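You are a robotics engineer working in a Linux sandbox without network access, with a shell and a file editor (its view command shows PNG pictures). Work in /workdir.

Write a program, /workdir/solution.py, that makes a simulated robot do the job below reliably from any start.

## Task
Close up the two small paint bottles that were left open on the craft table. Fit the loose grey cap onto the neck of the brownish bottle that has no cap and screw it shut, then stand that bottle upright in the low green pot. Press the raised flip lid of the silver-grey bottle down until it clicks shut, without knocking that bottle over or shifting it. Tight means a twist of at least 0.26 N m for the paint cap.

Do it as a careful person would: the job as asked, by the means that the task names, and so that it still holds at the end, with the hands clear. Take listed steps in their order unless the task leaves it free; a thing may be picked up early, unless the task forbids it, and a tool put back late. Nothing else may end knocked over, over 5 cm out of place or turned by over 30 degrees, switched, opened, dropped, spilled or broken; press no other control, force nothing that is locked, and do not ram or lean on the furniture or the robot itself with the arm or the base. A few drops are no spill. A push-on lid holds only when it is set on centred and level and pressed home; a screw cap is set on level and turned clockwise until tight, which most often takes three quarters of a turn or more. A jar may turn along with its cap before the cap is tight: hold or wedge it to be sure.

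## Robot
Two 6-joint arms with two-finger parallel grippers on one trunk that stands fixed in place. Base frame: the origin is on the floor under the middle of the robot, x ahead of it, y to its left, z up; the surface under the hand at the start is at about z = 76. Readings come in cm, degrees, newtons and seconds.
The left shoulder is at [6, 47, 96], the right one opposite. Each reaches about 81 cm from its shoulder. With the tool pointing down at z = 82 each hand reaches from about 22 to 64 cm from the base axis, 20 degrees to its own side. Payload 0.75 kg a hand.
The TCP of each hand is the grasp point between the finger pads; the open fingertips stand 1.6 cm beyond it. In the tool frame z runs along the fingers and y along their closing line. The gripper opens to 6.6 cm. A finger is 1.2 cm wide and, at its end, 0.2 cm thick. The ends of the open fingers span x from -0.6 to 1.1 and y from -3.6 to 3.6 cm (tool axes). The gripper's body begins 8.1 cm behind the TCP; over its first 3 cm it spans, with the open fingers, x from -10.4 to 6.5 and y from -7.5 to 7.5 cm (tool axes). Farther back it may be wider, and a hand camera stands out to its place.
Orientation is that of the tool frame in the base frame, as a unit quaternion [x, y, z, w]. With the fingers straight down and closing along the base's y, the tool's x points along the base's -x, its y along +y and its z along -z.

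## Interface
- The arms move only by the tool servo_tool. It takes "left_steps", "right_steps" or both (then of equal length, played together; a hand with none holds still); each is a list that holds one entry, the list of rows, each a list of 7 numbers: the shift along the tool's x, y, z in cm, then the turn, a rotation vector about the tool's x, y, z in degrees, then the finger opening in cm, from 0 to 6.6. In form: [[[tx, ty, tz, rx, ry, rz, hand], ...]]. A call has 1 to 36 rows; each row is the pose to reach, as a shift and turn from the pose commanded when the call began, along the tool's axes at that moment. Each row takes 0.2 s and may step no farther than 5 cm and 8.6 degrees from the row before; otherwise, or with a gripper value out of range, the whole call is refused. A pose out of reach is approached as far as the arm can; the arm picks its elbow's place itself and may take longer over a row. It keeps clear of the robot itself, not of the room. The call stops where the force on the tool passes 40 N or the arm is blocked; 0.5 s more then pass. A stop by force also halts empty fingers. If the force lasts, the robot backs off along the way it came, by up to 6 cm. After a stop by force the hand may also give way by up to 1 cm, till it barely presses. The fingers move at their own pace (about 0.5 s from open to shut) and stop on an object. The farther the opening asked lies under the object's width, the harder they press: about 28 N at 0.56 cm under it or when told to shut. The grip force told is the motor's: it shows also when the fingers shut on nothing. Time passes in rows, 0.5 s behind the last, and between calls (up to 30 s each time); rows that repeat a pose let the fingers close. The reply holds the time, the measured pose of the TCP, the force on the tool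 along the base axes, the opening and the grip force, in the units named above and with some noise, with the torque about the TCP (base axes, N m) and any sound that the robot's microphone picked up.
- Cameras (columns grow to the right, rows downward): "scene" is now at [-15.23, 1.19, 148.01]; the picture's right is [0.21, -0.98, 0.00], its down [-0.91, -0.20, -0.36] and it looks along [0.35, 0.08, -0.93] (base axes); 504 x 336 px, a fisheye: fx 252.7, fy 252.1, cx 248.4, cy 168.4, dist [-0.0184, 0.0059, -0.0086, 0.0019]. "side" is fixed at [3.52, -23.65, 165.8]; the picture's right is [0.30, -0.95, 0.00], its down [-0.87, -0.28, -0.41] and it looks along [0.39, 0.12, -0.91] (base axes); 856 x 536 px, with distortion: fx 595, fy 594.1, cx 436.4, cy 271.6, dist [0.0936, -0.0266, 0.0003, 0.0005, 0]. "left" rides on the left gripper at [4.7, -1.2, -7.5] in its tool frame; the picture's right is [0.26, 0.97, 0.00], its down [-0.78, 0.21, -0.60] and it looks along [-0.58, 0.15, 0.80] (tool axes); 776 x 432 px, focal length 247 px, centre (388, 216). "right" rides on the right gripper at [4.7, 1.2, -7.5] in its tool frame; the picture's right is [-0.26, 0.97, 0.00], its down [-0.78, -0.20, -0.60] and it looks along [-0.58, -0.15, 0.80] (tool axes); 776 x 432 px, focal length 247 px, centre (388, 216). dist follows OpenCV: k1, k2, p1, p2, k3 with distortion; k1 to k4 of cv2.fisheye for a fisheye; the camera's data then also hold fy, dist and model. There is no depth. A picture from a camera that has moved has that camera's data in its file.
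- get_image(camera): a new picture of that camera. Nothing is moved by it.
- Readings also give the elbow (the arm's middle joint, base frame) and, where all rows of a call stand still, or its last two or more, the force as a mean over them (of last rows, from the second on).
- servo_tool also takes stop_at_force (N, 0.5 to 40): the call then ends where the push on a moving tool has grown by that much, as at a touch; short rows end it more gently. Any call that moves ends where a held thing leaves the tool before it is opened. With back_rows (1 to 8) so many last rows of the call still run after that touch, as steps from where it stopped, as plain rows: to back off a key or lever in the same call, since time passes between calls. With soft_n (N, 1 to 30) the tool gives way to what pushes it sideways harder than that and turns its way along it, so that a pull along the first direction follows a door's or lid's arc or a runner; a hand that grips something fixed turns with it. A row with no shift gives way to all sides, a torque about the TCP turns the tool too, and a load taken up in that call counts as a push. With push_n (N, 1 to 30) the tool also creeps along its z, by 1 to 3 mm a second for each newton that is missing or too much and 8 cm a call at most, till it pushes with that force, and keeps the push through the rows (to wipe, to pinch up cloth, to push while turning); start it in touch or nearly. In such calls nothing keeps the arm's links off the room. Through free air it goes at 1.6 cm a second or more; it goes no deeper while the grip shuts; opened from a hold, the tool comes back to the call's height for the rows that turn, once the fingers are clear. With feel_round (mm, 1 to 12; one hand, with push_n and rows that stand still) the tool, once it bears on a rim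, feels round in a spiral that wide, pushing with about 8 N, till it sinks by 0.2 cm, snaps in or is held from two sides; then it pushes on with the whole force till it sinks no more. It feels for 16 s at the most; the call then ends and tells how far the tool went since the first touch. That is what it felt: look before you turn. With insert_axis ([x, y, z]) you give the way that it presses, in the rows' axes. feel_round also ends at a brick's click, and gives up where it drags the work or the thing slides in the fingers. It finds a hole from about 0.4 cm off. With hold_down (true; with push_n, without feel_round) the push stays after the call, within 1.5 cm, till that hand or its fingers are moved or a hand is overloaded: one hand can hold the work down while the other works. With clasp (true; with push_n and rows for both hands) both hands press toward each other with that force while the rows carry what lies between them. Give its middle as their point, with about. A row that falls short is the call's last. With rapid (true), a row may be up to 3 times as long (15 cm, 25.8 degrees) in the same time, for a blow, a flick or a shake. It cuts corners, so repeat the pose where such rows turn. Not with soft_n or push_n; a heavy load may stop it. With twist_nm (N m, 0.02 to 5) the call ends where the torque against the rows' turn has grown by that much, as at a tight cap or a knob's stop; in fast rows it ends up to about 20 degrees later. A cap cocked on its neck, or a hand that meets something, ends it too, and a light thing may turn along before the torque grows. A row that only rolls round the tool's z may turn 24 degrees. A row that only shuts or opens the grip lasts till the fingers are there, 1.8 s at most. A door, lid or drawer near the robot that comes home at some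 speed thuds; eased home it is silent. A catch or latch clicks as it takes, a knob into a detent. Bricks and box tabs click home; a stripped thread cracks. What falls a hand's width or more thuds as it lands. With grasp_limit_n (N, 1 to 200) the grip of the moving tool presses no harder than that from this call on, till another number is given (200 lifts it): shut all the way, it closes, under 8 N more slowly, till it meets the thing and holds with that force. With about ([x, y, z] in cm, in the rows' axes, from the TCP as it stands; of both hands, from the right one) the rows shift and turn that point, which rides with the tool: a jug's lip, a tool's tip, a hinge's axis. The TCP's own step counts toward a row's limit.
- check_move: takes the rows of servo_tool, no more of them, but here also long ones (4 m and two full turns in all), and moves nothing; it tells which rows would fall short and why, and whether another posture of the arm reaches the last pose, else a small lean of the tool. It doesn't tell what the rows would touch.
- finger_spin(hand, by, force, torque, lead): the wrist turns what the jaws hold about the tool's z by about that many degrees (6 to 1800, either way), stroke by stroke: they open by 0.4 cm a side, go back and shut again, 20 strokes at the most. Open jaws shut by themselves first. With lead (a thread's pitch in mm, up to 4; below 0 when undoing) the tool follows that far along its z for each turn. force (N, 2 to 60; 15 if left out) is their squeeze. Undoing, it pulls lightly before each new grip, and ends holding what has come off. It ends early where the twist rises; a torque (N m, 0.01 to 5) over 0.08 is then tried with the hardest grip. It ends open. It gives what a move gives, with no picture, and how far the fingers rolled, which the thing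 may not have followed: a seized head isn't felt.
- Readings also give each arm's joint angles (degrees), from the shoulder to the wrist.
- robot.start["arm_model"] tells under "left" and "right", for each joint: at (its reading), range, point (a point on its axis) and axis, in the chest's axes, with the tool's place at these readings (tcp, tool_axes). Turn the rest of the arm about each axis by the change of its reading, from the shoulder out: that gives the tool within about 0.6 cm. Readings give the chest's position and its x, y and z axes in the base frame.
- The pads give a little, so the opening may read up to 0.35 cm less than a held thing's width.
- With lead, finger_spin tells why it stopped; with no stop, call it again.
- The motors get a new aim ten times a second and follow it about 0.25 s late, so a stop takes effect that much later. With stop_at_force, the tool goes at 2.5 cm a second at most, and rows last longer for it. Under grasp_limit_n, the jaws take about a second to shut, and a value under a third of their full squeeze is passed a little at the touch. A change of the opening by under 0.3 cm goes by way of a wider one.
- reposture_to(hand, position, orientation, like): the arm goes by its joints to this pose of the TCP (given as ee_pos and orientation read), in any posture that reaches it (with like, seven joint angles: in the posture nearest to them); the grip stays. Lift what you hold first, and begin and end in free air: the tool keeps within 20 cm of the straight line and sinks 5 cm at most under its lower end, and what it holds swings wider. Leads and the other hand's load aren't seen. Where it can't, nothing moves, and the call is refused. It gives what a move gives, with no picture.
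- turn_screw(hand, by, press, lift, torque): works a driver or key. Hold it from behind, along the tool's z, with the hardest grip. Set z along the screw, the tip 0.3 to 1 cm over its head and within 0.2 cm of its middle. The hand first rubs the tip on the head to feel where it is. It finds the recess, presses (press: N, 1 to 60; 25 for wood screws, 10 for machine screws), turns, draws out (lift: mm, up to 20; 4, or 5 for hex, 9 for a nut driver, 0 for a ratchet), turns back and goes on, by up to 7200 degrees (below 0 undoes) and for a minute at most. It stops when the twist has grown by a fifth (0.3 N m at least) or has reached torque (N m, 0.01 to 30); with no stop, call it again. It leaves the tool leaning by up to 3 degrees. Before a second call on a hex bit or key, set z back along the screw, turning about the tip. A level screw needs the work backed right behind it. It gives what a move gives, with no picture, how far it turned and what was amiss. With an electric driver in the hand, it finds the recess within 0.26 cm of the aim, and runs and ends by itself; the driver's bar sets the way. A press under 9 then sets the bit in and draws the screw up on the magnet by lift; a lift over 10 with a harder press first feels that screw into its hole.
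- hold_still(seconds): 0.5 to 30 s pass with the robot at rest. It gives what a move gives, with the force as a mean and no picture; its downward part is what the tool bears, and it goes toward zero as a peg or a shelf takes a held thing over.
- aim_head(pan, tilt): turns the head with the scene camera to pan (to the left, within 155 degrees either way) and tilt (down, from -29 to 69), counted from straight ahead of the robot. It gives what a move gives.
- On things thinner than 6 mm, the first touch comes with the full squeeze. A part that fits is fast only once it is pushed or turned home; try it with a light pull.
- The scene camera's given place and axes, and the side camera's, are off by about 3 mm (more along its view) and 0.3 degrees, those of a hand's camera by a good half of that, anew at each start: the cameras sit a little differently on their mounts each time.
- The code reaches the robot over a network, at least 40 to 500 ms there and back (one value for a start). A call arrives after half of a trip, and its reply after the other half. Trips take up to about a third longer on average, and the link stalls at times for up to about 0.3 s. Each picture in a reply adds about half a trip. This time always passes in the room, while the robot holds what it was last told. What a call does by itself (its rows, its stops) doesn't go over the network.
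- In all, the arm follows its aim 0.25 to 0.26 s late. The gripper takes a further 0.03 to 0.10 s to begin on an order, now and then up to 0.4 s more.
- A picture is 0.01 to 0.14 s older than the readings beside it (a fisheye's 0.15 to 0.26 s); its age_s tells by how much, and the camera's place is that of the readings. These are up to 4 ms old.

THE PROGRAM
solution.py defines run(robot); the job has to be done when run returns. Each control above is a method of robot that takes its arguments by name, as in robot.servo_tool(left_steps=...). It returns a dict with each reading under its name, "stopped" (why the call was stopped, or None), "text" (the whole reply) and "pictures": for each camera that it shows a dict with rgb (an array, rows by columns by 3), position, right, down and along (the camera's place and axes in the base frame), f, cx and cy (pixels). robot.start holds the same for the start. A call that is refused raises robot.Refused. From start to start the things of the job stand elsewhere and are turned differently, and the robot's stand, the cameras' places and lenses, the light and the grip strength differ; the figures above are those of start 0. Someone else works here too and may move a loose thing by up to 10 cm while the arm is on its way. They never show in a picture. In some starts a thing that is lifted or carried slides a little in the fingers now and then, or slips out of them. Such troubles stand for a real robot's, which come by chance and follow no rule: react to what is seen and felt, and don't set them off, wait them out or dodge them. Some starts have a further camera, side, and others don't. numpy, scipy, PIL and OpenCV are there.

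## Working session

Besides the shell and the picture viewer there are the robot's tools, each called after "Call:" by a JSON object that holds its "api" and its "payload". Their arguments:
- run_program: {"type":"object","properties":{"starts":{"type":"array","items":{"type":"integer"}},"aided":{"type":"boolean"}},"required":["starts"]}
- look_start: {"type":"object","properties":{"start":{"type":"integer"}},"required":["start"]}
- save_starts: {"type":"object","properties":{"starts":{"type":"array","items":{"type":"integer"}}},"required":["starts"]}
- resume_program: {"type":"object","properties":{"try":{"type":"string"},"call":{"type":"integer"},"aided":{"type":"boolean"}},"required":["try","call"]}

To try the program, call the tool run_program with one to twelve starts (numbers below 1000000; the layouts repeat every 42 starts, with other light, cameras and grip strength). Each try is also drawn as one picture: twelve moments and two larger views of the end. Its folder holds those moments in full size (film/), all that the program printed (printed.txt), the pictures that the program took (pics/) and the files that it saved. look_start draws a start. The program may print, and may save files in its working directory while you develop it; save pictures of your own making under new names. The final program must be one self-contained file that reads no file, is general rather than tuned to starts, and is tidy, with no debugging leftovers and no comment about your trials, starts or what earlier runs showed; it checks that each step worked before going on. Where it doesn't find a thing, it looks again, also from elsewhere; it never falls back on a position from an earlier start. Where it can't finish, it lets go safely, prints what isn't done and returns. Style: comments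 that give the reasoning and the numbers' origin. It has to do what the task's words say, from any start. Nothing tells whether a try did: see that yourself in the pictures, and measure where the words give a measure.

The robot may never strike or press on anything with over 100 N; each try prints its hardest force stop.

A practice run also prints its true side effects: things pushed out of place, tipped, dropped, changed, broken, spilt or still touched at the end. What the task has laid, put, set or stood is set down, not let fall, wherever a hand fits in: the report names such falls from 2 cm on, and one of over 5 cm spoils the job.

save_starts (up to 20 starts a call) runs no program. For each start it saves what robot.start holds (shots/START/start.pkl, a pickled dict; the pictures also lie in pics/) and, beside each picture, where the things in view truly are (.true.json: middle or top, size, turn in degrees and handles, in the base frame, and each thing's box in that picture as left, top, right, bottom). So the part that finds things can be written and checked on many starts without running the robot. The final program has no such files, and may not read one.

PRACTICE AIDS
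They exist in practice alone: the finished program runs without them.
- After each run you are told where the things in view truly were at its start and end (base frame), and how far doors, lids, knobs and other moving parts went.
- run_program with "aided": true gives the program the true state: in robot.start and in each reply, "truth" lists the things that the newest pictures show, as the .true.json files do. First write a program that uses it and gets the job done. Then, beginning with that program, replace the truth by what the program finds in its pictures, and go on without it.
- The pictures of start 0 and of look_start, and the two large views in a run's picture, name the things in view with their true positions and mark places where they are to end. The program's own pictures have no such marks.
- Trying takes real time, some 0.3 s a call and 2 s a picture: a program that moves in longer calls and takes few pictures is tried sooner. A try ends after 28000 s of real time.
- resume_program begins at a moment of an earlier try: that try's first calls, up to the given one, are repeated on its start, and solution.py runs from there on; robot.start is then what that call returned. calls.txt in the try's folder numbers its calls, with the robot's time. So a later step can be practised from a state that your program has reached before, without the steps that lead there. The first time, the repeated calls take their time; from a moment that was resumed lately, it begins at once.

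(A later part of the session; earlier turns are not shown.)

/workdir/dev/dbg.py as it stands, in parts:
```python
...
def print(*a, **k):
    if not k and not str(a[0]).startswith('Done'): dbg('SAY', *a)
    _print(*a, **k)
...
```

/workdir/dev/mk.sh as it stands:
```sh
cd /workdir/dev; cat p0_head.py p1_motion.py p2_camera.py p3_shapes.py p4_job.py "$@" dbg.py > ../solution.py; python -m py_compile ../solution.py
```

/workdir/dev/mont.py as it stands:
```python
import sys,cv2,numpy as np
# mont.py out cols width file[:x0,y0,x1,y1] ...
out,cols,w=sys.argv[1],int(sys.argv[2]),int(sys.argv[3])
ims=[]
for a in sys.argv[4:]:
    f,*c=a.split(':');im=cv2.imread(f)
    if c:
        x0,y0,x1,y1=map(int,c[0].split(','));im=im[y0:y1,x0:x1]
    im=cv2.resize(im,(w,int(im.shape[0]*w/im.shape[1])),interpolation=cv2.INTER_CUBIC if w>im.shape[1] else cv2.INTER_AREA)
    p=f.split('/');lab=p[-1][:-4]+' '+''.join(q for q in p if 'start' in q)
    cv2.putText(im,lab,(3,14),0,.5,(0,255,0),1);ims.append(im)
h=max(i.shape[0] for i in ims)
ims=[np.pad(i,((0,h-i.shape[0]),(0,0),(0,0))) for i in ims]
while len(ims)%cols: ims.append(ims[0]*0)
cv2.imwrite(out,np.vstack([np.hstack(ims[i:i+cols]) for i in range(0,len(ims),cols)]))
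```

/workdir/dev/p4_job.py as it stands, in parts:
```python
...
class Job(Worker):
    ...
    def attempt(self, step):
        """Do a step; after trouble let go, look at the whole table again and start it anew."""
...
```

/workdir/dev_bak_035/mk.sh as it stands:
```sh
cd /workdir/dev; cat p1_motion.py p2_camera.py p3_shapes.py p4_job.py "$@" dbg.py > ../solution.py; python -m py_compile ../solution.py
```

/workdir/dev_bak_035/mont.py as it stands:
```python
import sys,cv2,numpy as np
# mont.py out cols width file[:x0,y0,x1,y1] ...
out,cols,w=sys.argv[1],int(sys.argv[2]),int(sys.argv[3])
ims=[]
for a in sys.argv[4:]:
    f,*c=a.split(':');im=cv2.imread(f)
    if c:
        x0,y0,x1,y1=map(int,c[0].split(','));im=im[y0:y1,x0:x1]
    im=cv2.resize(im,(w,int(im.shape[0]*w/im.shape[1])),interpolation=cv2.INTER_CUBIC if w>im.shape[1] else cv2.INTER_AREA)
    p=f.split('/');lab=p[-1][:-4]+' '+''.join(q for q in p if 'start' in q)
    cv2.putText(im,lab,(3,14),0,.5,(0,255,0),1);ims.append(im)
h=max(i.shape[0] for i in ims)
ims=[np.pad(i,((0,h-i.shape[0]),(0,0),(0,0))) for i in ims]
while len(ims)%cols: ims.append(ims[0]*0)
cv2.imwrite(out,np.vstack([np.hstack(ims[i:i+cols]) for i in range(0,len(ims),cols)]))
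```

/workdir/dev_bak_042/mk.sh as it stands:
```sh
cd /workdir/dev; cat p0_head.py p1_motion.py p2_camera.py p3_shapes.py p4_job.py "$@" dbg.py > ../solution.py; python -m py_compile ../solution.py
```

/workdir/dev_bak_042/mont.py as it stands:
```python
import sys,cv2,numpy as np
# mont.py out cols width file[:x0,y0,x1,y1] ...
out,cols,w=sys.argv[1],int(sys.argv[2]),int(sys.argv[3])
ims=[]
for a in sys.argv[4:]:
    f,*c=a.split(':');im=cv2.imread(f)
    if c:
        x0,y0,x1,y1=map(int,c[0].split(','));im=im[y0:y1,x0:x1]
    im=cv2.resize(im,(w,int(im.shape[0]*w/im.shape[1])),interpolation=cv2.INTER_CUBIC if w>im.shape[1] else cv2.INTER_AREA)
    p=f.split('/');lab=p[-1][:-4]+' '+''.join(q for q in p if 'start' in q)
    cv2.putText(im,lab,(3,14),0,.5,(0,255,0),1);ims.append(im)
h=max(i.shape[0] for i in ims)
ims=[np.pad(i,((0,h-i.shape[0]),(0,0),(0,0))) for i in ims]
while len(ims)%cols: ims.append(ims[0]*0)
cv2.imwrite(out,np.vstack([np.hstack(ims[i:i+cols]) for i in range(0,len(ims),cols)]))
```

Call:
{"api": "run_program", "payload": {"starts": [626769,774572,645054,626034,703110,812612]}}

```text
start 626769: the program ran to its end; ended at 436 s after 196 calls; force stops 0; side effects: none; picture: runs/049_start626769/film.png
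truly, at the start (base frame, cm): stone taupe paint bottle middle [44.6, -11.0, 80.7], turned -145.0 degrees; water pot top [39.9, -39.0, 76.4], turned 36.0 degrees; silver bottle flip lid middle [48.2, 3.6, 87.2], turned to 70.0 degrees (shut 0.0, open 150.0); paint cap middle [47.0, 4.0, 84.9], turned 180.0 degrees; silver paint bottle middle [47.0, 4.0, 80.7], turned 180.0 degrees; stone taupe bottle flip lid middle [47.0, -22.0, 78.0], turned to -0.0 degrees (shut 0.0, open 150.0); paint cap middle [47.0, -22.0, 76.8], turned 180.0 degrees; water pot middle [39.9, -39.0, 79.2], turned 36.0 degrees; flat paintbrush middle [57.8, -14.7, 77.2], turned 0.0 degrees; clay heart middle [64.4, -6.6, 77.4], turned 180.0 degrees; clay flower middle [69.9, -16.9, 78.9], turned 180.0 degrees; grape middle [70.4, 18.3, 79.9], turned 180.0 degrees; tea biscuit middle [68.2, 22.2, 79.0], turned 177.0 degrees; tea biscuit middle [67.5, 23.8, 79.2], turned 177.0 degrees; grape middle [71.7, 16.6, 80.7], turned 180.0 degrees; red paint dish middle [45.0, -58.0, 77.3], turned 180.0 degrees
truly, at the end (base frame, cm): stone taupe paint bottle middle [39.9, -39.0, 81.1], turned -156.0 degrees; water pot top [39.9, -39.0, 76.4], turned 36.0 degrees; silver bottle flip lid middle [47.1, 4.0, 86.0], turned to -0.0 degrees (shut 0.0, open 150.0); stone taupe bottle flip lid middle [39.9, -39.0, 86.4], turned to -0.0 degrees (shut 0.0, open 150.0); paint cap middle [39.9, -39.0, 85.3], turned 135.0 degrees; water pot middle [39.9, -39.0, 79.2], turned 36.0 degrees; paint cap middle [47.1, 4.0, 84.9], turned 180.0 degrees; red paint dish middle [45.0, -58.0, 77.3], turned 180.0 degrees; silver paint bottle middle [47.1, 4.0, 80.7], turned 180.0 degrees; fine paintbrush middle [33.0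, -68.3, 76.4], turned -89.0 degrees; blue paint dish middle [45.0, -66.5, 77.3], turned 180.0 degrees; wide paintbrush middle [37.0, -68.3, 76.4], turned -89.0 degrees; blank canvas middle [63.0, -51.0, 76.8], turned -92.0 degrees; flat paintbrush middle [57.8, -14.7, 77.2], turned 0.0 degrees; tea biscuit middle [68.2, 22.2, 79.0], turned 177.0 degrees; yellow paint dish middle [45.0, -75.0, 77.3], turned 180.0 degrees
truly, parts that move: silver bottle flip lid turns from 0 (shut) to 150 (open) degrees: 70 at the start, -0 to 70 on the way, -0 at the end; stone taupe bottle flip lid turns from 0 (shut) to 150 (open) degrees: -0 at the start, -0 to 0.1 on the way, -0 at the end; ivory bottle flip lid turns from 0 (shut) to 150 (open) degrees: -0 at the start, -0 to -0 on the way, -0 at the end; raw sienna bottle flip lid turns from 0 (shut) to 150 (open) degrees: 0 at the start, 0 to 0 on the way, 0 at the end; golden yellow bottle flip lid turns from 0 (shut) to 150 (open) degrees: 0 at the start, 0 to 0 on the way, 0 at the end; snow white bottle flip lid turns from 0 (shut) to 150 (open) degrees: -0 at the start, -0 to -0 on the way, -0 at the end
The cap took 358 degrees and 0.39 N m.
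Done: screwing the cap on the brown bottle
Done: standing that bottle in the green pot
Done: shutting the silver bottle's flip lid

start 774572: the program ran to its end; ended at 458 s after 208 calls; force stops 0; side effects: none; picture: runs/049_start774572/film.png
truly, at the start (base frame, cm): stone taupe paint bottle middle [44.9, -12.1, 80.7], turned -122.0 degrees; water pot top [35.2, -33.6, 76.4], turned 173.0 degrees; silver bottle flip lid middle [48.2, 3.6, 87.2], turned to 70.0 degrees (shut 0.0, open 150.0); water pot middle [35.2, -33.6, 79.2], turned 173.0 degrees; stone taupe bottle flip lid middle [47.0, -22.0, 78.0], turned to -0.0 degrees (shut 0.0, open 150.0); paint cap middle [47.0, -22.0, 76.8], turned 180.0 degrees; paint cap middle [47.0, 4.0, 84.9], turned 180.0 degrees; silver paint bottle middle [47.0, 4.0, 80.7], turned -180.0 degrees; flat paintbrush middle [57.9, -14.7, 77.2], turned 0.0 degrees; clay heart middle [64.4, -6.6, 77.4], turned 180.0 degrees; clay flower middle [69.9, -16.9, 78.9], turned -180.0 degrees; red paint dish middle [45.0, -58.0, 77.3], turned 180.0 degrees; blank canvas middle [63.0, -51.0, 76.8], turned -92.0 degrees
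truly, at the end (base frame, cm): stone taupe paint bottle middle [35.2, -33.5, 81.1], turned -129.0 degrees; water pot top [35.2, -33.6, 76.4], turned 173.0 degrees; silver bottle flip lid middle [47.1, 4.2, 86.0], turned to -0.0 degrees (shut 0.0, open 150.0); stone taupe bottle flip lid middle [35.2, -33.5, 86.4], turned to -0.0 degrees (shut 0.0, open 150.0); paint cap middle [35.2, -33.5, 85.3], turned 134.0 degrees; water pot middle [35.2, -33.6, 79.2], turned 173.0 degrees; paint cap middle [47.1, 4.2, 84.9], turned -179.0 degrees; red paint dish middle [45.0, -58.0, 77.3], turned 180.0 degrees; silver paint bottle middle [47.1, 4.2, 80.7], turned -179.0 degrees; fine paintbrush middle [33.0, -68.3, 76.4], turned -89.0 degrees; blue paint dish middle [45.0, -66.5, 77.3], turned 180.0 degrees; wide paintbrush middle [37.0, -68.3, 76.4], turned -89.0 degrees; blank canvas middle [63.0, -51.0, 76.8], turned -92.0 degrees; flat paintbrush middle [57.9, -14.7, 77.2], turned 0.0 degrees; tea biscuit middle [67.4, 23.8, 79.2], turned 177.0 degrees; tea biscuit middle [68.1, 22.3, 79.0], turned 177.0 degrees
truly, parts that move: silver bottle flip lid turns from 0 (shut) to 150 (open) degrees: 70 at the start, -0 to 70 on the way, -0 at the end; stone taupe bottle flip lid turns from 0 (shut) to 150 (open) degrees: -0 at the start, -0 to 0.1 on the way, -0 at the end; ivory bottle flip lid turns from 0 (shut) to 150 (open) degrees: -0 at the start, -0 to -0 on the way, -0 at the end; raw sienna bottle flip lid turns from 0 (shut) to 150 (open) degrees: 0 at the start, 0 to 0 on the way, 0 at the end; snow white bottle flip lid turns from 0 (shut) to 150 (open) degrees: -0 at the start, -0 to -0 on the way, -0 at the end
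The cap took 358 degrees and 0.39 N m.
Done: screwing the cap on the brown bottle
Done: standing that bottle in the green pot
Done: shutting the silver bottle's flip lid

start 645054: the program ran to its end; ended at 479 s after 207 calls; force stops 0; side effects: none; picture: runs/049_start645054/film.png
truly, at the start (base frame, cm): stone taupe paint bottle middle [46.8, 0.2, 80.7], turned -143.0 degrees; water pot top [45.0, -39.0, 76.4], turned -45.0 degrees; silver bottle flip lid middle [48.2, 8.6, 87.2], turned to 70.0 degrees (shut 0.0, open 150.0); paint cap middle [47.0, 9.0, 84.9], turned 180.0 degrees; silver paint bottle middle [47.0, 9.0, 80.7], turned 180.0 degrees; stone taupe bottle flip lid middle [47.0, -17.0, 78.0], turned to -0.0 degrees (shut 0.0, open 150.0); paint cap middle [47.0, -17.0, 76.8], turned 180.0 degrees; water pot middle [45.0, -39.0, 79.2], turned -45.0 degrees; flat paintbrush middle [57.8, -9.7, 77.2], turned 0.0 degrees; clay heart middle [64.4, -1.6, 77.4], turned 180.0 degrees; red paint dish middle [45.0, -53.0, 77.3], turned 180.0 degrees; clay flower middle [69.9, -11.9, 78.9], turned 180.0 degrees; grape middle [70.4, 23.3, 79.9], turned 180.0 degrees; grape middle [71.7, 21.6, 80.7], turned 180.0 degrees; tea biscuit middle [68.2, 27.2, 79.0], turned 177.0 degrees; tea biscuit middle [67.5, 28.8, 79.2], turned 177.0 degrees
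truly, at the end (base frame, cm): stone taupe paint bottle middle [45.0, -39.0, 81.1], turned -147.0 degrees; water pot top [45.0, -39.0, 76.4], turned -45.0 degrees; silver bottle flip lid middle [47.6, 8.6, 86.0], turned to -0.0 degrees (shut 0.0, open 150.0); stone taupe bottle flip lid middle [45.0, -39.0, 86.4], turned to -0.0 degrees (shut 0.0, open 150.0); paint cap middle [45.0, -39.0, 85.3], turned 127.0 degrees; water pot middle [45.0, -39.0, 79.2], turned -45.0 degrees; red paint dish middle [45.0, -53.0, 77.3], turned 180.0 degrees; paint cap middle [47.6, 8.5, 84.9], turned 179.0 degrees; silver paint bottle middle [47.6, 8.5, 80.7], turned 179.0 degrees; fine paintbrush middle [33.0, -63.3, 76.4], turned -89.0 degrees; blue paint dish middle [45.0, -61.5, 77.3], turned 180.0 degrees; wide paintbrush middle [37.0, -63.3, 76.4], turned -89.0 degrees; blank canvas middle [63.0, -46.0, 76.8], turned -92.0 degrees; yellow paint dish middle [45.0, -70.0, 77.3], turned 180.0 degrees; flat paintbrush middle [57.8, -9.7, 77.2], turned 0.0 degrees; tea biscuit middle [68.2, 27.2, 79.0], turned 177.0 degrees
truly, parts that move: silver bottle flip lid turns from 0 (shut) to 150 (open) degrees: 70 at the start, -0 to 70 on the way, -0 at the end; stone taupe bottle flip lid turns from 0 (shut) to 150 (open) degrees: -0 at the start, -0 to 0.2 on the way, -0 at the end; ivory bottle flip lid turns from 0 (shut) to 150 (open) degrees: -0 at the start, -0 to -0 on the way, -0 at the end; raw sienna bottle flip lid turns from 0 (shut) to 150 (open) degrees: 0 at the start, 0 to 0 on the way, 0 at the end; snow white bottle flip lid turns from 0 (shut) to 150 (open) degrees: -0 at the start, -0 to -0 on the way, -0 at the end; golden yellow bottle flip lid turns from 0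 (shut) to 150 (open) degrees: 0 at the start, 0 to 0 on the way, 0 at the end
The cap took 353 degrees and 0.44 N m.
Done: screwing the cap on the brown bottle
Done: standing that bottle in the green pot
Done: shutting the silver bottle's flip lid

start 626034: the program ran to its end; ended at 437 s after 222 calls; force stops 0; side effects: none; picture: runs/049_start626034/film.png
truly, at the start (base frame, cm): stone taupe paint bottle middle [47.4, -9.9, 80.7], turned 10.0 degrees; water pot top [38.6, -35.8, 76.4], turned -68.0 degrees; silver bottle flip lid middle [48.2, -1.4, 87.2], turned to 70.0 degrees (shut 0.0, open 150.0); paint cap middle [47.0, -1.0, 84.9], turned 180.0 degrees; water pot middle [38.6, -35.8, 79.2], turned -68.0 degrees; stone taupe bottle flip lid middle [47.0, -27.0, 78.0], turned to -0.0 degrees (shut 0.0, open 150.0); silver paint bottle middle [47.0, -1.0, 80.7], turned -180.0 degrees; paint cap middle [47.0, -27.0, 76.8], turned 180.0 degrees; flat paintbrush middle [57.9, -19.7, 77.2], turned 0.0 degrees
truly, at the end (base frame, cm): stone taupe paint bottle middle [38.6, -35.7, 81.1], turned 8.0 degrees; water pot top [38.6, -35.8, 76.4], turned -68.0 degrees; silver bottle flip lid middle [47.3, -0.8, 86.0], turned to -0.0 degrees (shut 0.0, open 150.0); stone taupe bottle flip lid middle [38.6, -35.7, 86.4], turned to -0.0 degrees (shut 0.0, open 150.0); paint cap middle [38.6, -35.7, 85.3], turned 92.0 degrees; water pot middle [38.6, -35.8, 79.2], turned -68.0 degrees; red paint dish middle [45.0, -63.0, 77.3], turned 180.0 degrees; paint cap middle [47.3, -0.8, 84.9], turned -180.0 degrees; silver paint bottle middle [47.3, -0.8, 80.7], turned -180.0 degrees; flat paintbrush middle [57.9, -19.7, 77.2],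 turned 0.0 degrees; fine paintbrush middle [33.0, -73.3, 76.4], turned -89.0 degrees; blue paint dish middle [45.0, -71.5, 77.3], turned 180.0 degrees; blank canvas middle [63.0, -56.0, 76.8], turned -92.0 degrees; wide paintbrush middle [37.0, -73.3, 76.4], turned -89.0 degrees; tea biscuit middle [68.1, 17.3, 79.0], turned 177.0 degrees
truly, parts that move: silver bottle flip lid turns from 0 (shut) to 150 (open) degrees: 70 at the start, -0 to 70 on the way, -0 at the end; stone taupe bottle flip lid turns from 0 (shut) to 150 (open) degrees: -0 at the start, -0 to 0.3 on the way, -0 at the end; raw sienna bottle flip lid turns from 0 (shut) to 150 (open) degrees: 0 at the start, 0 to 0 on the way, 0 at the end; snow white bottle flip lid turns from 0 (shut) to 150 (open) degrees: -0 at the start, -0 to -0 on the way, -0 at the end; ivory bottle flip lid turns from 0 (shut) to 150 (open) degrees: -0 at the start, -0 to -0 on the way, -0 at the end
The cap took 401 degrees and 0.48 N m.
Done: screwing the cap on the brown bottle
Done: standing that bottle in the green pot
Done: shutting the silver bottle's flip lid

start 703110: the program ran to its end; ended at 460 s after 201 calls; force stops 0; side effects: none; picture: runs/049_start703110/film.png
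truly, at the start (base frame, cm): stone taupe paint bottle middle [47.0, -4.5, 80.7], turned -173.0 degrees; water pot top [42.6, -40.1, 76.4], turned -177.0 degrees; silver bottle flip lid middle [48.2, 3.6, 87.2], turned to 70.0 degrees (shut 0.0, open 150.0); paint cap middle [47.0, 4.0, 84.9], turned 180.0 degrees; silver paint bottle middle [47.0, 4.0, 80.7], turned 180.0 degrees; stone taupe bottle flip lid middle [47.0, -22.0, 78.0], turned to -0.0 degrees (shut 0.0, open 150.0); paint cap middle [47.0, -22.0, 76.8], turned 180.0 degrees; water pot middle [42.6, -40.1, 79.2], turned -177.0 degrees; flat paintbrush middle [57.8, -14.7, 77.2], turned 0.0 degrees; clay heart middle [64.4, -6.6, 77.4], turned 180.0 degrees; grape middle [69.1, 19.1, 78.5], turned 180.0 degrees; grape middle [70.4, 18.3, 79.9], turned 180.0 degrees
truly, at the end (base frame, cm): stone taupe paint bottle middle [42.8, -39.9, 81.1], turned -177.0 degrees; water pot top [42.6, -40.1, 76.4], turned -177.0 degrees; silver bottle flip lid middle [46.9, 4.0, 86.0], turned to -0.0 degrees (shut 0.0, open 150.0); stone taupe bottle flip lid middle [42.8, -39.9, 86.4], turned to -0.0 degrees (shut 0.0, open 150.0); paint cap middle [42.8, -39.9, 85.3], turned 132.0 degrees; water pot middle [42.6, -40.1, 79.2], turned -177.0 degrees; red paint dish middle [45.0, -58.0, 77.3], turned 180.0 degrees; paint cap middle [46.9, 4.0, 84.9], turned 179.0 degrees; silver paint bottle middle [46.9, 4.0, 80.7], turned 179.0 degrees; fine paintbrush middle [33.0, -68.3, 76.4], turned -89.0 degrees; blue paint dish middle [45.0, -66.5, 77.3], turned 180.0 degrees; wide paintbrush middle [37.0, -68.3, 76.4], turned -89.0 degrees; blank canvas middle [63.0, -51.0, 76.8], turned -92.0 degrees; flat paintbrush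 middle [57.8, -14.7, 77.2], turned 0.0 degrees; tea biscuit middle [67.5, 23.8, 79.2], turned 177.0 degrees; tea biscuit middle [68.2, 22.2, 79.0], turned 177.0 degrees
truly, parts that move: silver bottle flip lid turns from 0 (shut) to 150 (open) degrees: 70 at the start, -0 to 70 on the way, -0 at the end; stone taupe bottle flip lid turns from 0 (shut) to 150 (open) degrees: -0 at the start, -0 to 0.2 on the way, -0 at the end; ivory bottle flip lid turns from 0 (shut) to 150 (open) degrees: -0 at the start, -0 to -0 on the way, -0 at the end; raw sienna bottle flip lid turns from 0 (shut) to 150 (open) degrees: 0 at the start, 0 to 0 on the way, 0 at the end; snow white bottle flip lid turns from 0 (shut) to 150 (open) degrees: -0 at the start, -0 to -0 on the way, -0 at the end
The cap took 355 degrees and 0.41 N m.
Done: screwing the cap on the brown bottle
Done: standing that bottle in the green pot
Done: shutting the silver bottle's flip lid

start 812612: the program ran to its end; ended at 484 s after 220 calls; force stops 0; side effects: none; picture: runs/049_start812612/film.png
truly, at the start (base frame, cm): stone taupe paint bottle middle [46.2, -6.4, 80.7], turned 165.0 degrees; water pot top [41.1, -37.8, 76.4], turned 43.0 degrees; silver bottle flip lid middle [48.2, 3.6, 87.2], turned to 70.0 degrees (shut 0.0, open 150.0); paint cap middle [47.0, 4.0, 84.9], turned 180.0 degrees; silver paint bottle middle [47.0, 4.0, 80.7], turned 180.0 degrees; water pot middle [41.1, -37.8, 79.2], turned 43.0 degrees; stone taupe bottle flip lid middle [47.0, -22.0, 78.0], turned to -0.0 degrees (shut 0.0, open 150.0); paint cap middle [47.0, -22.0, 76.8], turned 180.0 degrees; tea biscuit middle [67.5, 23.8, 79.2], turned 177.0 degrees; tea biscuit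 middle [68.2, 22.2, 79.0], turned 177.0 degrees; clay heart middle [64.4, -6.6, 77.4], turned 180.0 degrees; flat paintbrush middle [57.8, -14.7, 77.2], turned 0.0 degrees; grape middle [70.4, 18.3, 79.9], turned 180.0 degrees; grape middle [71.7, 16.6, 80.7], turned 180.0 degrees; grape middle [71.4, 19.9, 80.6], turned 180.0 degrees; grape middle [72.5, 19.2, 82.2], turned 180.0 degrees
truly, at the end (base frame, cm): stone taupe paint bottle middle [41.0, -37.8, 81.1], turned 144.0 degrees; water pot top [41.1, -37.8, 76.4], turned 43.0 degrees; silver bottle flip lid middle [46.9, 3.9, 86.0], turned to -0.0 degrees (shut 0.0, open 150.0); stone taupe bottle flip lid middle [41.0, -37.7, 86.4], turned to -0.0 degrees (shut 0.0, open 150.0); paint cap middle [41.0, -37.8, 85.3], turned 114.0 degrees; water pot middle [41.1, -37.8, 79.2], turned 43.0 degrees; paint cap middle [46.9, 3.9, 84.9], turned 179.0 degrees; red paint dish middle [45.0, -58.0, 77.3], turned 180.0 degrees; silver paint bottle middle [46.9, 3.9, 80.7], turned 179.0 degrees; fine paintbrush middle [33.0, -68.3, 76.4], turned -89.0 degrees; blue paint dish middle [45.0, -66.5, 77.3], turned 180.0 degrees; wide paintbrush middle [37.0, -68.3, 76.4], turned -89.0 degrees; blank canvas middle [63.0, -51.0, 76.8], turned -92.0 degrees; flat paintbrush middle [57.8, -14.7, 77.2], turned 0.0 degrees; tea biscuit middle [68.2, 22.2, 79.0], turned 177.0 degrees; yellow paint dish middle [45.0, -75.0, 77.3], turned 180.0 degrees
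truly, parts that move: silver bottle flip lid turns from 0 (shut) to 150 (open) degrees: 70 at the start, -0 to 70 on the way, -0 at the end; stone taupe bottle flip lid turns from 0 (shut) to 150 (open) degrees: -0 at the start, -0 to 0.2 on the way, -0 at the end; ivory bottle flip lid turns from 0 (shut) to 150 (open) degrees: -0 at the start, -0 to -0 on the way, -0 at the end; golden yellow bottle flip lid turns from 0 (shut) to 150 (open) degrees: 0 at the start, 0 to 0 on the way, 0 at the end; raw sienna bottle flip lid turns from 0 (shut) to 150 (open) degrees: 0 at the start, 0 to 0 on the way, 0 at the end; snow white bottle flip lid turns from 0 (shut) to 150 (open) degrees: -0 at the start, -0 to -0 on the way, -0 at the end
The cap took 372 degrees and 0.43 N m.
Done: screwing the cap on the brown bottle
Done: standing that bottle in the green pot
Done: shutting the silver bottle's flip lid
```

```bash
cd /workdir && tail -42 runs/049_start645054/calls.txt | tr '\n' ';'; echo; ls runs/049_start645054/pics/*.png | tail -7; ls runs/049_start645054/film; python dev/mont.py /tmp/m.png 2 700 $(ls runs/049_start645054/pics/*.png | tail -5)
```

```text
166 386.9 s servo_tool;167 389.0 s servo_tool;168 392.7 s servo_tool;169 394.9 s servo_tool;170 395.3 s get_image;171 399.6 s servo_tool;172 402.3 s servo_tool;173 402.7 s get_image;174 407.1 s servo_tool;175 407.4 s get_image;176 410.3 s servo_tool;177 410.7 s get_image;178 413.1 s servo_tool;179 414.7 s servo_tool;180 416.4 s servo_tool;181 418.1 s servo_tool;182 419.8 s servo_tool;183 421.7 s servo_tool;184 425.9 s servo_tool;185 426.3 s get_image;186 428.7 s servo_tool;187 431.4 s servo_tool;188 433.2 s servo_tool;189 434.9 s servo_tool;190 437.3 s servo_tool;191 439.0 s servo_tool;192 442.2 s servo_tool;193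 444.4 s servo_tool;194 446.2 s servo_tool;195 448.3 s servo_tool;196 450.4 s servo_tool;197 452.3 s servo_tool;198 455.0 s servo_tool;199 458.3 s servo_tool;200 461.1 s servo_tool;201 463.4 s servo_tool;202 465.4 s servo_tool;203 469.5 s servo_tool;204 472.1 s servo_tool;205 474.3 s servo_tool;206 474.8 s get_image;207 479.3 s servo_tool;
runs/049_start645054/pics/198_right.png
runs/049_start645054/pics/204_right.png
runs/049_start645054/pics/207_left.png
runs/049_start645054/pics/209_left.png
runs/049_start645054/pics/211_left.png
runs/049_start645054/pics/220_right.png
runs/049_start645054/pics/243_right.png
00_0s.png
01_20s.png
02_51s.png
03_69s.png
04_122s.png
05_150s.png
06_191s.png
07_225s.png
08_281s.png
09_333s.png
10_415s.png
11_479s.png
```

View /tmp/m.png

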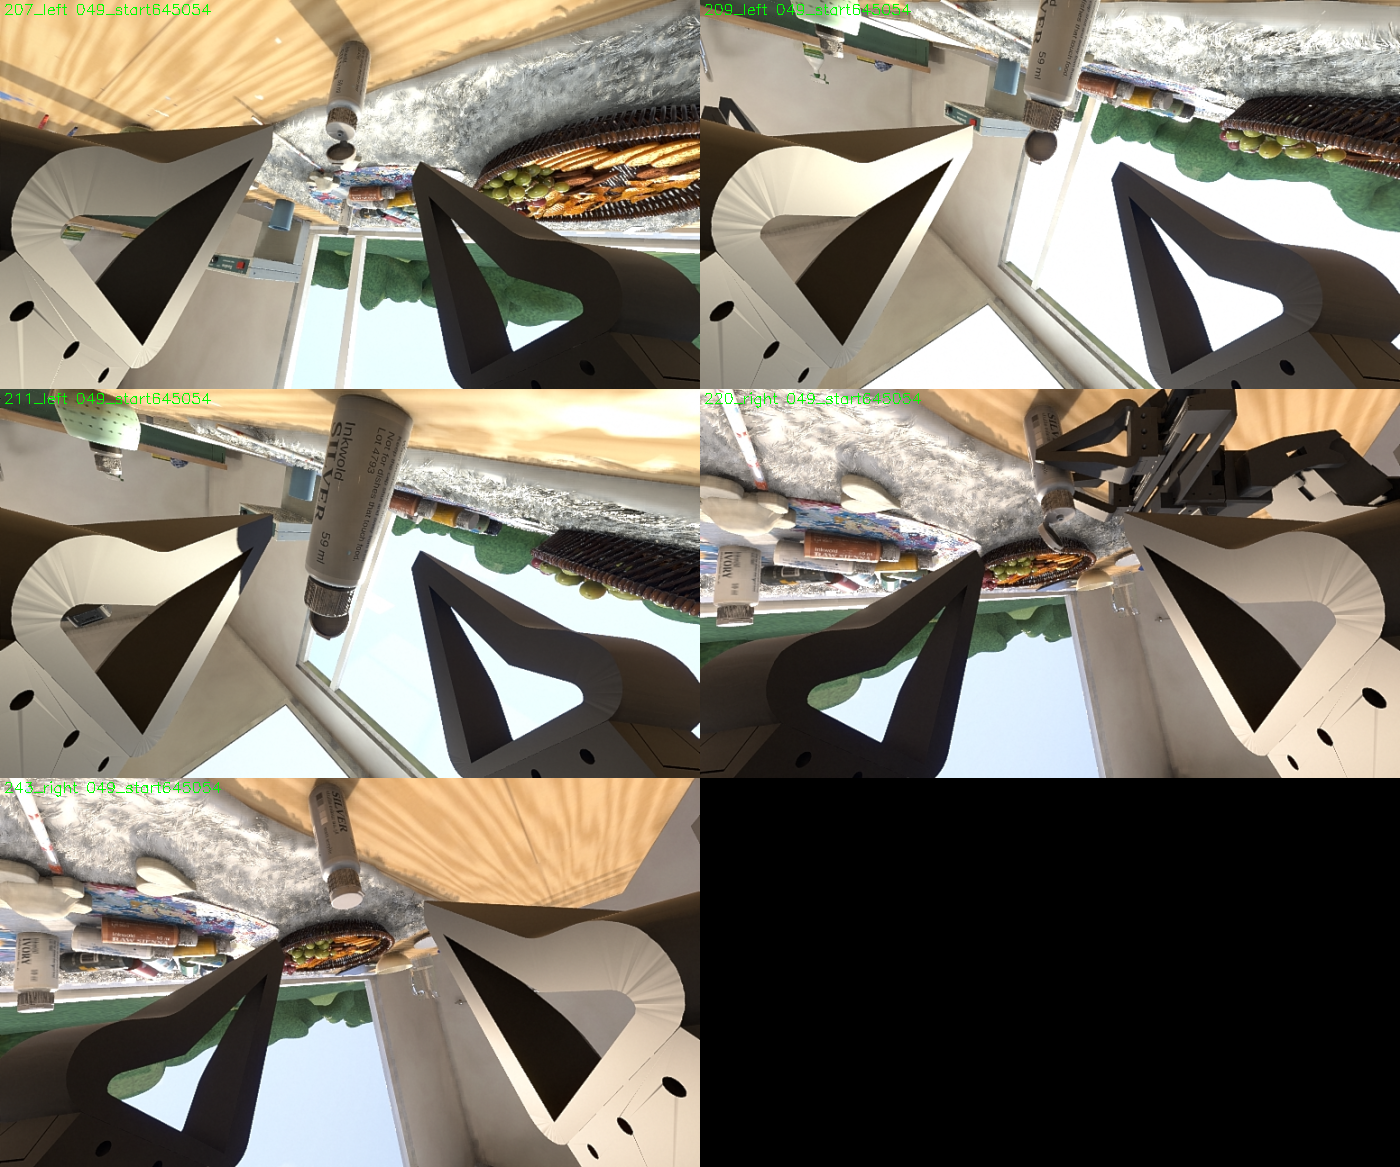

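```bash
cd /workdir && cat > dev/lidonly.py <<'EOF'


def run(robot):
    job = Job(robot)
    print(job.attempt(job.shut_lid))
EOF
sh dev/mk.sh lidonly.py; sed -n 80,100p dev/dbg.py
```

```text
def run(robot):
    t = _tm.process_time()
    try: _run(_Spy(robot))
    except Exception: print(_tb.format_exc()[-200:]); dbg(_tb.format_exc())
    dbg('cpu', _tm.process_time() - t)
    _pk.dump(_LOG, open('log.pkl', 'wb'))
```

Call:
{"api": "run_program", "payload": {"starts": [645054,626034], "aided": true}}

```text
start 645054: the program ran to its end; ended at 167 s after 69 calls; force stops 0; side effects: none; picture: runs/050_start645054/film.png
truly, at the start (base frame, cm): stone taupe paint bottle middle [46.8, 0.2, 80.7], turned -143.0 degrees; water pot top [45.0, -39.0, 76.4], turned -45.0 degrees; silver bottle flip lid middle [48.2, 8.6, 87.2], turned to 70.0 degrees (shut 0.0, open 150.0); paint cap middle [47.0, 9.0, 84.9], turned 180.0 degrees; silver paint bottle middle [47.0, 9.0, 80.7], turned 180.0 degrees; stone taupe bottle flip lid middle [47.0, -17.0, 78.0], turned to -0.0 degrees (shut 0.0, open 150.0); paint cap middle [47.0, -17.0, 76.8], turned 180.0 degrees; water pot middle [45.0, -39.0, 79.2], turned -45.0 degrees; flat paintbrush middle [57.8, -9.7, 77.2], turned 0.0 degrees; clay heart middle [64.4, -1.6, 77.4], turned 180.0 degrees; red paint dish middle [45.0, -53.0, 77.3], turned 180.0 degrees; clay flower middle [69.9, -11.9, 78.9], turned 180.0 degrees; grape middle [70.4, 23.3, 79.9], turned 180.0 degrees; grape middle [71.7, 21.6, 80.7], turned 180.0 degrees; tea biscuit middle [68.2, 27.2, 79.0], turned 177.0 degrees; tea biscuit middle [67.5, 28.8, 79.2], turned 177.0 degrees
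truly, at the end (base frame, cm): stone taupe paint bottle middle [46.8, 0.2, 80.7], turned -143.0 degrees; water pot top [45.0, -39.0, 76.4], turned -45.0 degrees; silver bottle flip lid middle [47.1, 9.0, 86.0], turned to -0.0 degrees (shut 0.0, open 150.0); water pot middle [45.0, -39.0, 79.2], turned -45.0 degrees; paint cap middle [47.1, 9.0, 84.9], turned -180.0 degrees; red paint dish middle [45.0, -53.0, 77.3], turned 180.0 degrees; silver paint bottle middle [47.1, 9.0, 80.7], turned -180.0 degrees; stone taupe bottle flip lid middle [47.0, -17.0, 78.0], turned to -0.0 degrees (shut 0.0, open 150.0); paint cap middle [47.0, -17.0, 76.8], turned 180.0 degrees; fine paintbrush middle [33.0, -63.3, 76.4], turned -89.0 degrees; blue paint dish middle [45.0, -61.5, 77.3], turned 180.0 degrees; wide paintbrush middle [37.0, -63.3, 76.4], turned -89.0 degrees; blank canvas middle [63.0, -46.0, 76.8], turned -92.0 degrees; yellow paint dish middle [45.0, -70.0, 77.3], turned 180.0 degrees; flat paintbrush middle [57.8, -9.7, 77.2], turned 0.0 degrees; tea biscuit middle [68.2, 27.2, 79.0], turned 177.0 degrees
truly, parts that move: silver bottle flip lid turns from 0 (shut) to 150 (open) degrees: 70 at the start, -0 to 70 on the way, -0 at the end; stone taupe bottle flip lid turns from 0 (shut) to 150 (open) degrees: -0 at the start, -0 to -0 on the way, -0 at the end; ivory bottle flip lid turns from 0 (shut) to 150 (open) degrees: -0 at the start, -0 to -0 on the way, -0 at the end; raw sienna bottle flip lid turns from 0 (shut) to 150 (open) degrees: 0 at the start, 0 to 0 on the way, 0 at the end
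True

start 626034: the program ran to its end; ended at 149 s after 73 calls; force stops 0; side effects: none; picture: runs/050_start626034/film.png
truly, at the start (base frame, cm): stone taupe paint bottle middle [47.4, -9.9, 80.7], turned 10.0 degrees; water pot top [38.6, -35.8, 76.4], turned -68.0 degrees; silver bottle flip lid middle [48.2, -1.4, 87.2], turned to 70.0 degrees (shut 0.0, open 150.0); paint cap middle [47.0, -1.0, 84.9], turned 180.0 degrees; water pot middle [38.6, -35.8, 79.2], turned -68.0 degrees; stone taupe bottle flip lid middle [47.0, -27.0, 78.0], turned to -0.0 degrees (shut 0.0, open 150.0); silver paint bottle middle [47.0, -1.0, 80.7], turned -180.0 degrees; paint cap middle [47.0, -27.0, 76.8], turned 180.0 degrees; flat paintbrush middle [57.9, -19.7, 77.2], turned 0.0 degrees
truly, at the end (base frame, cm): stone taupe paint bottle middle [47.4, -9.9, 80.7], turned 10.0 degrees; water pot top [38.6, -35.8, 76.4], turned -68.0 degrees; silver bottle flip lid middle [47.0, -0.9, 86.0], turned to -0.0 degrees (shut 0.0, open 150.0); water pot middle [38.6, -35.8, 79.2], turned -68.0 degrees; stone taupe bottle flip lid middle [47.0, -27.0, 78.0], turned to -0.0 degrees (shut 0.0, open 150.0); paint cap middle [47.0, -27.0, 76.8], turned 180.0 degrees; red paint dish middle [45.0, -63.0, 77.3], turned 180.0 degrees; paint cap middle [47.0, -1.0, 84.9], turned -180.0 degrees; silver paint bottle middle [47.0, -1.0, 80.7], turned -180.0 degrees; flat paintbrush middle [57.9, -19.7, 77.2], turned 0.0 degrees; fine paintbrush middle [33.0, -73.3, 76.4], turned -89.0 degrees; blue paint dish middle [45.0, -71.5, 77.3], turned 180.0 degrees; blank canvas middle [63.0, -56.0, 76.8], turned -92.0 degrees; wide paintbrush middle [37.0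, -73.3, 76.4], turned -89.0 degrees; tea biscuit middle [68.1, 17.3, 79.0], turned 177.0 degrees
truly, parts that move: silver bottle flip lid turns from 0 (shut) to 150 (open) degrees: 70 at the start, -0 to 70 on the way, -0 at the end; stone taupe bottle flip lid turns from 0 (shut) to 150 (open) degrees: -0 at the start, -0 to -0 on the way, -0 at the end; raw sienna bottle flip lid turns from 0 (shut) to 150 (open) degrees: 0 at the start, 0 to 0 on the way, 0 at the end
True
```

```bash
cd /workdir && cat > dev/probe.py <<'EOF'
def run(robot):
    r = robot.start
    for s in ('left', 'right'):
        print(s, [r[f'{s}_{k}'] for k in ('ee_pos','finger_gap','gripper_force','ft_force')])
    r = robot.get_image(camera='left')
    for t in r.get('truth', []):
        if 'silver' in t['name']:
            print({k: v for k, v in t.items() if k in ('name','centre','yaw','tilt','now')})
EOF
cp dev/probe.py solution.py
```

```text
(no output)
```

Call:
{"api": "resume_program", "payload": {"try": "runs/049_start645054", "call": 182, "aided": true}}

```text
start 645054: the program ran to its end; ended at 420 s after 1 calls; force stops 0; side effects: none; picture: runs/051_start645054/film.png
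truly, at the start (base frame, cm): stone taupe paint bottle middle [46.8, 0.2, 80.7], turned -143.0 degrees; water pot top [45.0, -39.0, 76.4], turned -45.0 degrees; silver bottle flip lid middle [48.2, 8.6, 87.2], turned to 70.0 degrees (shut 0.0, open 150.0); paint cap middle [47.0, 9.0, 84.9], turned 180.0 degrees; silver paint bottle middle [47.0, 9.0, 80.7], turned 180.0 degrees; stone taupe bottle flip lid middle [47.0, -17.0, 78.0], turned to -0.0 degrees (shut 0.0, open 150.0); paint cap middle [47.0, -17.0, 76.8], turned 180.0 degrees; water pot middle [45.0, -39.0, 79.2], turned -45.0 degrees; flat paintbrush middle [57.8, -9.7, 77.2], turned 0.0 degrees; clay heart middle [64.4, -1.6, 77.4], turned 180.0 degrees; red paint dish middle [45.0, -53.0, 77.3], turned 180.0 degrees; clay flower middle [69.9, -11.9, 78.9], turned 180.0 degrees; grape middle [70.4, 23.3, 79.9], turned 180.0 degrees; grape middle [71.7, 21.6, 80.7], turned 180.0 degrees; tea biscuit middle [68.2, 27.2, 79.0], turned 177.0 degrees; tea biscuit middle [67.5, 28.8, 79.2], turned 177.0 degrees
truly, at the end (base frame, cm): stone taupe paint bottle middle [45.0, -39.0, 81.1], turned -147.0 degrees; water pot top [45.0, -39.0, 76.4], turned -45.0 degrees; silver bottle flip lid middle [48.2, 8.6, 87.2], turned to 70.0 degrees (shut 0.0, open 150.0); silver paint bottle middle [47.0, 9.0, 80.7], turned 180.0 degrees; paint cap middle [47.0, 9.0, 84.9], turned 180.0 degrees; stone taupe bottle flip lid middle [45.0, -39.0, 86.4], turned to -0.0 degrees (shut 0.0, open 150.0); paint cap middle [45.0, -39.0, 85.3], turned 127.0 degrees; clay heart middle [64.4, -1.6, 77.4], turned 180.0 degrees; flat paintbrush middle [57.8, -9.7, 77.2], turned 0.0 degrees; water pot middle [45.0, -39.0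, 79.2], turned -45.0 degrees; grape middle [69.1, 24.1, 78.5], turned 180.0 degrees; grape middle [70.4, 23.3, 79.9], turned 180.0 degrees; grape middle [71.7, 21.6, 80.7], turned 180.0 degrees; tea biscuit middle [68.2, 27.2, 79.0], turned 177.0 degrees; red paint dish middle [45.0, -53.0, 77.3], turned 180.0 degrees; grape middle [71.4, 24.9, 80.6], turned 180.0 degrees
truly, parts that move: silver bottle flip lid turns from 0 (shut) to 150 (open) degrees: 70 at the start, 70 to 70 on the way, 70 at the end; stone taupe bottle flip lid turns from 0 (shut) to 150 (open) degrees: -0 at the start, -0 to 0.2 on the way, -0 at the end; ivory bottle flip lid turns from 0 (shut) to 150 (open) degrees: -0 at the start, -0 to -0 on the way, -0 at the end; raw sienna bottle flip lid turns from 0 (shut) to 150 (open) degrees: 0 at the start, 0 to 0 on the way, 0 at the end; snow white bottle flip lid turns from 0 (shut) to 150 (open) degrees: -0 at the start, -0 to -0 on the way, -0 at the end
left [[46.37, 8.73, 81.24], 6.6, 0.0, [1.1, 0.1, -4.0]]
right [[32.22, -37.85, 97.93], 6.6, 0.0, [2.8, -0.2, 2.4]]
{'name': 'silver bottle flip lid', 'centre': [48.2, 8.6, 87.2], 'now': 70.0}
{'name': 'silver paint bottle', 'centre': [47.0, 9.0, 80.7], 'yaw': 180.0, 'tilt': 0}
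```

Call:
{"api": "resume_program", "payload": {"try": "runs/049_start645054", "call": 186, "aided": true}}

```text
start 645054: the program ran to its end; ended at 430 s after 1 calls; force stops 0; side effects: paint silver is still touched; picture: runs/052_start645054/film.png
truly, at the start (base frame, cm): stone taupe paint bottle middle [46.8, 0.2, 80.7], turned -143.0 degrees; water pot top [45.0, -39.0, 76.4], turned -45.0 degrees; silver bottle flip lid middle [48.2, 8.6, 87.2], turned to 70.0 degrees (shut 0.0, open 150.0); paint cap middle [47.0, 9.0, 84.9], turned 180.0 degrees; silver paint bottle middle [47.0, 9.0, 80.7], turned 180.0 degrees; stone taupe bottle flip lid middle [47.0, -17.0, 78.0], turned to -0.0 degrees (shut 0.0, open 150.0); paint cap middle [47.0, -17.0, 76.8], turned 180.0 degrees; water pot middle [45.0, -39.0, 79.2], turned -45.0 degrees; flat paintbrush middle [57.8, -9.7, 77.2], turned 0.0 degrees; clay heart middle [64.4, -1.6, 77.4], turned 180.0 degrees; red paint dish middle [45.0, -53.0, 77.3], turned 180.0 degrees; clay flower middle [69.9, -11.9, 78.9], turned 180.0 degrees; grape middle [70.4, 23.3, 79.9], turned 180.0 degrees; grape middle [71.7, 21.6, 80.7], turned 180.0 degrees; tea biscuit middle [68.2, 27.2, 79.0], turned 177.0 degrees; tea biscuit middle [67.5, 28.8, 79.2], turned 177.0 degrees
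truly, at the end (base frame, cm): stone taupe paint bottle middle [45.0, -39.0, 81.1], turned -147.0 degrees; water pot top [45.0, -39.0, 76.4], turned -45.0 degrees; silver bottle flip lid middle [48.2, 8.7, 87.3], turned to 70.0 degrees (shut 0.0, open 150.0); silver paint bottle middle [47.1, 9.0, 80.8], turned -180.0 degrees; paint cap middle [47.1, 9.0, 85.0], turned -180.0 degrees; clay heart middle [64.4, -1.6, 77.4], turned 180.0 degrees; flat paintbrush middle [57.8, -9.7, 77.2], turned 0.0 degrees; grape middle [69.1, 24.1, 78.5], turned 180.0 degrees; grape middle [70.4, 23.3, 79.9], turned 180.0 degrees; grape middle [71.7, 21.6, 80.7], turned 180.0 degrees; tea biscuit middle [68.2, 27.2, 79.0], turned 177.0 degrees; grape middle [71.4, 24.9, 80.6], turned 180.0 degrees; grape middle [73.2, 22.2, 81.8], turned 180.0 degrees; grape middle [72.5, 24.2, 82.2], turned 180.0 degrees; grape middle [73.0, 24.1, 78.4], turned 180.0 degrees; grape middle [75.0, 20.4, 81.4], turned 180.0 degrees
truly, parts that move: silver bottle flip lid turns from 0 (shut) to 150 (open) degrees: 70 at the start, 70 to 70 on the way, 70 at the end; stone taupe bottle flip lid turns from 0 (shut) to 150 (open) degrees: -0 at the start, -0 to -0 on the way, -0 at the end
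left [[46.38, 8.7, 81.33], 3.3, 26.9, [0.8, 0.2, 0.8]]
right [[41.38, 1.77, 92.46], 0.0, 20.2, [0.7, 0.7, -1.1]]
{'name': 'silver bottle flip lid', 'centre': [48.2, 8.7, 87.3], 'now': 70.0}
{'name': 'silver paint bottle', 'centre': [47.1, 9.0, 80.8], 'yaw': -180.0, 'tilt': 0}
```

Call:
{"api": "resume_program", "payload": {"try": "runs/049_start645054", "call": 197, "aided": true}}

```text
start 645054: the program ran to its end; ended at 453 s after 1 calls; force stops 0; side effects: paint silver is still touched; picture: runs/053_start645054/film.png
truly, at the start (base frame, cm): stone taupe paint bottle middle [46.8, 0.2, 80.7], turned -143.0 degrees; water pot top [45.0, -39.0, 76.4], turned -45.0 degrees; silver bottle flip lid middle [48.2, 8.6, 87.2], turned to 70.0 degrees (shut 0.0, open 150.0); paint cap middle [47.0, 9.0, 84.9], turned 180.0 degrees; silver paint bottle middle [47.0, 9.0, 80.7], turned 180.0 degrees; stone taupe bottle flip lid middle [47.0, -17.0, 78.0], turned to -0.0 degrees (shut 0.0, open 150.0); paint cap middle [47.0, -17.0, 76.8], turned 180.0 degrees; water pot middle [45.0, -39.0, 79.2], turned -45.0 degrees; flat paintbrush middle [57.8, -9.7, 77.2], turned 0.0 degrees; clay heart middle [64.4, -1.6, 77.4], turned 180.0 degrees; red paint dish middle [45.0, -53.0, 77.3], turned 180.0 degrees; clay flower middle [69.9, -11.9, 78.9], turned 180.0 degrees; grape middle [70.4, 23.3, 79.9], turned 180.0 degrees; grape middle [71.7, 21.6, 80.7], turned 180.0 degrees; tea biscuit middle [68.2, 27.2, 79.0], turned 177.0 degrees; tea biscuit middle [67.5, 28.8, 79.2], turned 177.0 degrees
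truly, at the end (base frame, cm): stone taupe paint bottle middle [45.0, -39.0, 81.1], turned -147.0 degrees; water pot top [45.0, -39.0, 76.4], turned -45.0 degrees; silver bottle flip lid middle [46.5, 9.6, 86.2], turned to -0.0 degrees (shut 0.0, open 150.0); silver paint bottle middle [47.1, 9.0, 80.9], turned -180.0 degrees; paint cap middle [46.7, 9.5, 85.1], turned -180.0 degrees; clay heart middle [64.4, -1.6, 77.4], turned 180.0 degrees; flat paintbrush middle [57.8, -9.7, 77.2], turned 0.0 degrees; grape middle [69.1, 24.1, 78.5], turned 180.0 degrees; grape middle [70.4, 23.3, 79.9], turned 180.0 degrees; grape middle [71.7, 21.6, 80.7], turned 180.0 degrees; tea biscuit middle [68.2, 27.2, 79.0], turned 177.0 degrees; grape middle [71.4, 24.9, 80.6], turned 180.0 degrees; grape middle [73.2, 22.2, 81.8], turned 180.0 degrees; grape middle [72.5, 24.2, 82.2], turned 180.0 degrees; grape middle [73.0, 24.1, 78.4], turned 180.0 degrees; grape middle [75.0, 20.4, 81.4], turned 180.0 degrees
truly, parts that move: silver bottle flip lid turns from 0 (shut) to 150 (open) degrees: 70 at the start, -0 to 70 on the way, -0 at the end; stone taupe bottle flip lid turns from 0 (shut) to 150 (open) degrees: -0 at the start, -0 to -0 on the way, -0 at the end; raw sienna bottle flip lid turns from 0 (shut) to 150 (open) degrees: 0 at the start, 0 to 0 on the way, 0 at the end
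left [[46.4, 8.66, 81.51], 3.29, 27.0, [0.4, 0.6, -2.0]]
right [[45.41, 9.14, 88.57], 0.0, 20.0, [1.7, 1.7, 2.2]]
{'name': 'silver bottle flip lid', 'centre': [46.5, 9.6, 86.2], 'now': -0.0}
{'name': 'silver paint bottle', 'centre': [47.1, 9.0, 80.9], 'yaw': -180.0, 'tilt': 8}
```

Call:
{"api": "resume_program", "payload": {"try": "runs/049_start645054", "call": 200, "aided": true}}

```text
start 645054: the program ran to its end; ended at 462 s after 1 calls; force stops 0; side effects: none; picture: runs/054_start645054/film.png
truly, at the start (base frame, cm): stone taupe paint bottle middle [46.8, 0.2, 80.7], turned -143.0 degrees; water pot top [45.0, -39.0, 76.4], turned -45.0 degrees; silver bottle flip lid middle [48.2, 8.6, 87.2], turned to 70.0 degrees (shut 0.0, open 150.0); paint cap middle [47.0, 9.0, 84.9], turned 180.0 degrees; silver paint bottle middle [47.0, 9.0, 80.7], turned 180.0 degrees; stone taupe bottle flip lid middle [47.0, -17.0, 78.0], turned to -0.0 degrees (shut 0.0, open 150.0); paint cap middle [47.0, -17.0, 76.8], turned 180.0 degrees; water pot middle [45.0, -39.0, 79.2], turned -45.0 degrees; flat paintbrush middle [57.8, -9.7, 77.2], turned 0.0 degrees; clay heart middle [64.4, -1.6, 77.4], turned 180.0 degrees; red paint dish middle [45.0, -53.0, 77.3], turned 180.0 degrees; clay flower middle [69.9, -11.9, 78.9], turned 180.0 degrees; grape middle [70.4, 23.3, 79.9], turned 180.0 degrees; grape middle [71.7, 21.6, 80.7], turned 180.0 degrees; tea biscuit middle [68.2, 27.2, 79.0], turned 177.0 degrees; tea biscuit middle [67.5, 28.8, 79.2], turned 177.0 degrees
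truly, at the end (base frame, cm): stone taupe paint bottle middle [45.0, -39.0, 81.1], turned -147.0 degrees; water pot top [45.0, -39.0, 76.4], turned -45.0 degrees; silver bottle flip lid middle [47.6, 8.6, 86.0], turned to -0.0 degrees (shut 0.0, open 150.0); silver paint bottle middle [47.6, 8.5, 80.7], turned 179.0 degrees; paint cap middle [47.6, 8.5, 84.9], turned 179.0 degrees; clay heart middle [64.4, -1.6, 77.4], turned 180.0 degrees; flat paintbrush middle [57.8, -9.7, 77.2], turned 0.0 degrees; grape middle [69.1, 24.1, 78.5], turned 180.0 degrees; grape middle [70.4, 23.3, 79.9], turned 180.0 degrees; grape middle [71.7, 21.6, 80.7], turned 180.0 degrees; tea biscuit middle [68.2, 27.2, 79.0], turned 177.0 degrees; tea biscuit middle [67.5, 28.8, 79.2], turned 177.0 degrees; grape middle [71.4, 24.9, 80.6], turned 180.0 degrees; grape middle [73.2, 22.2, 81.8], turned 180.0 degrees; grape middle [72.5, 24.2, 82.2], turned 180.0 degrees; grape middle [73.0, 24.1, 78.4], turned 180.0 degrees
truly, parts that move: silver bottle flip lid turns from 0 (shut) to 150 (open) degrees: 70 at the start, -0 to 70 on the way, -0 at the end; stone taupe bottle flip lid turns from 0 (shut) to 150 (open) degrees: -0 at the start, -0 to -0 on the way, -0 at the end
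left [[46.39, 8.66, 81.51], 6.6, 0.0, [0.9, -1.1, -0.9]]
right [[45.43, 9.03, 93.25], 6.6, 0.1, [2.0, 3.7, -2.0]]
{'name': 'silver bottle flip lid', 'centre': [47.6, 8.6, 86.0], 'now': -0.0}
{'name': 'silver paint bottle', 'centre': [47.6, 8.5, 80.7], 'yaw': 179.0, 'tilt': 0}
```

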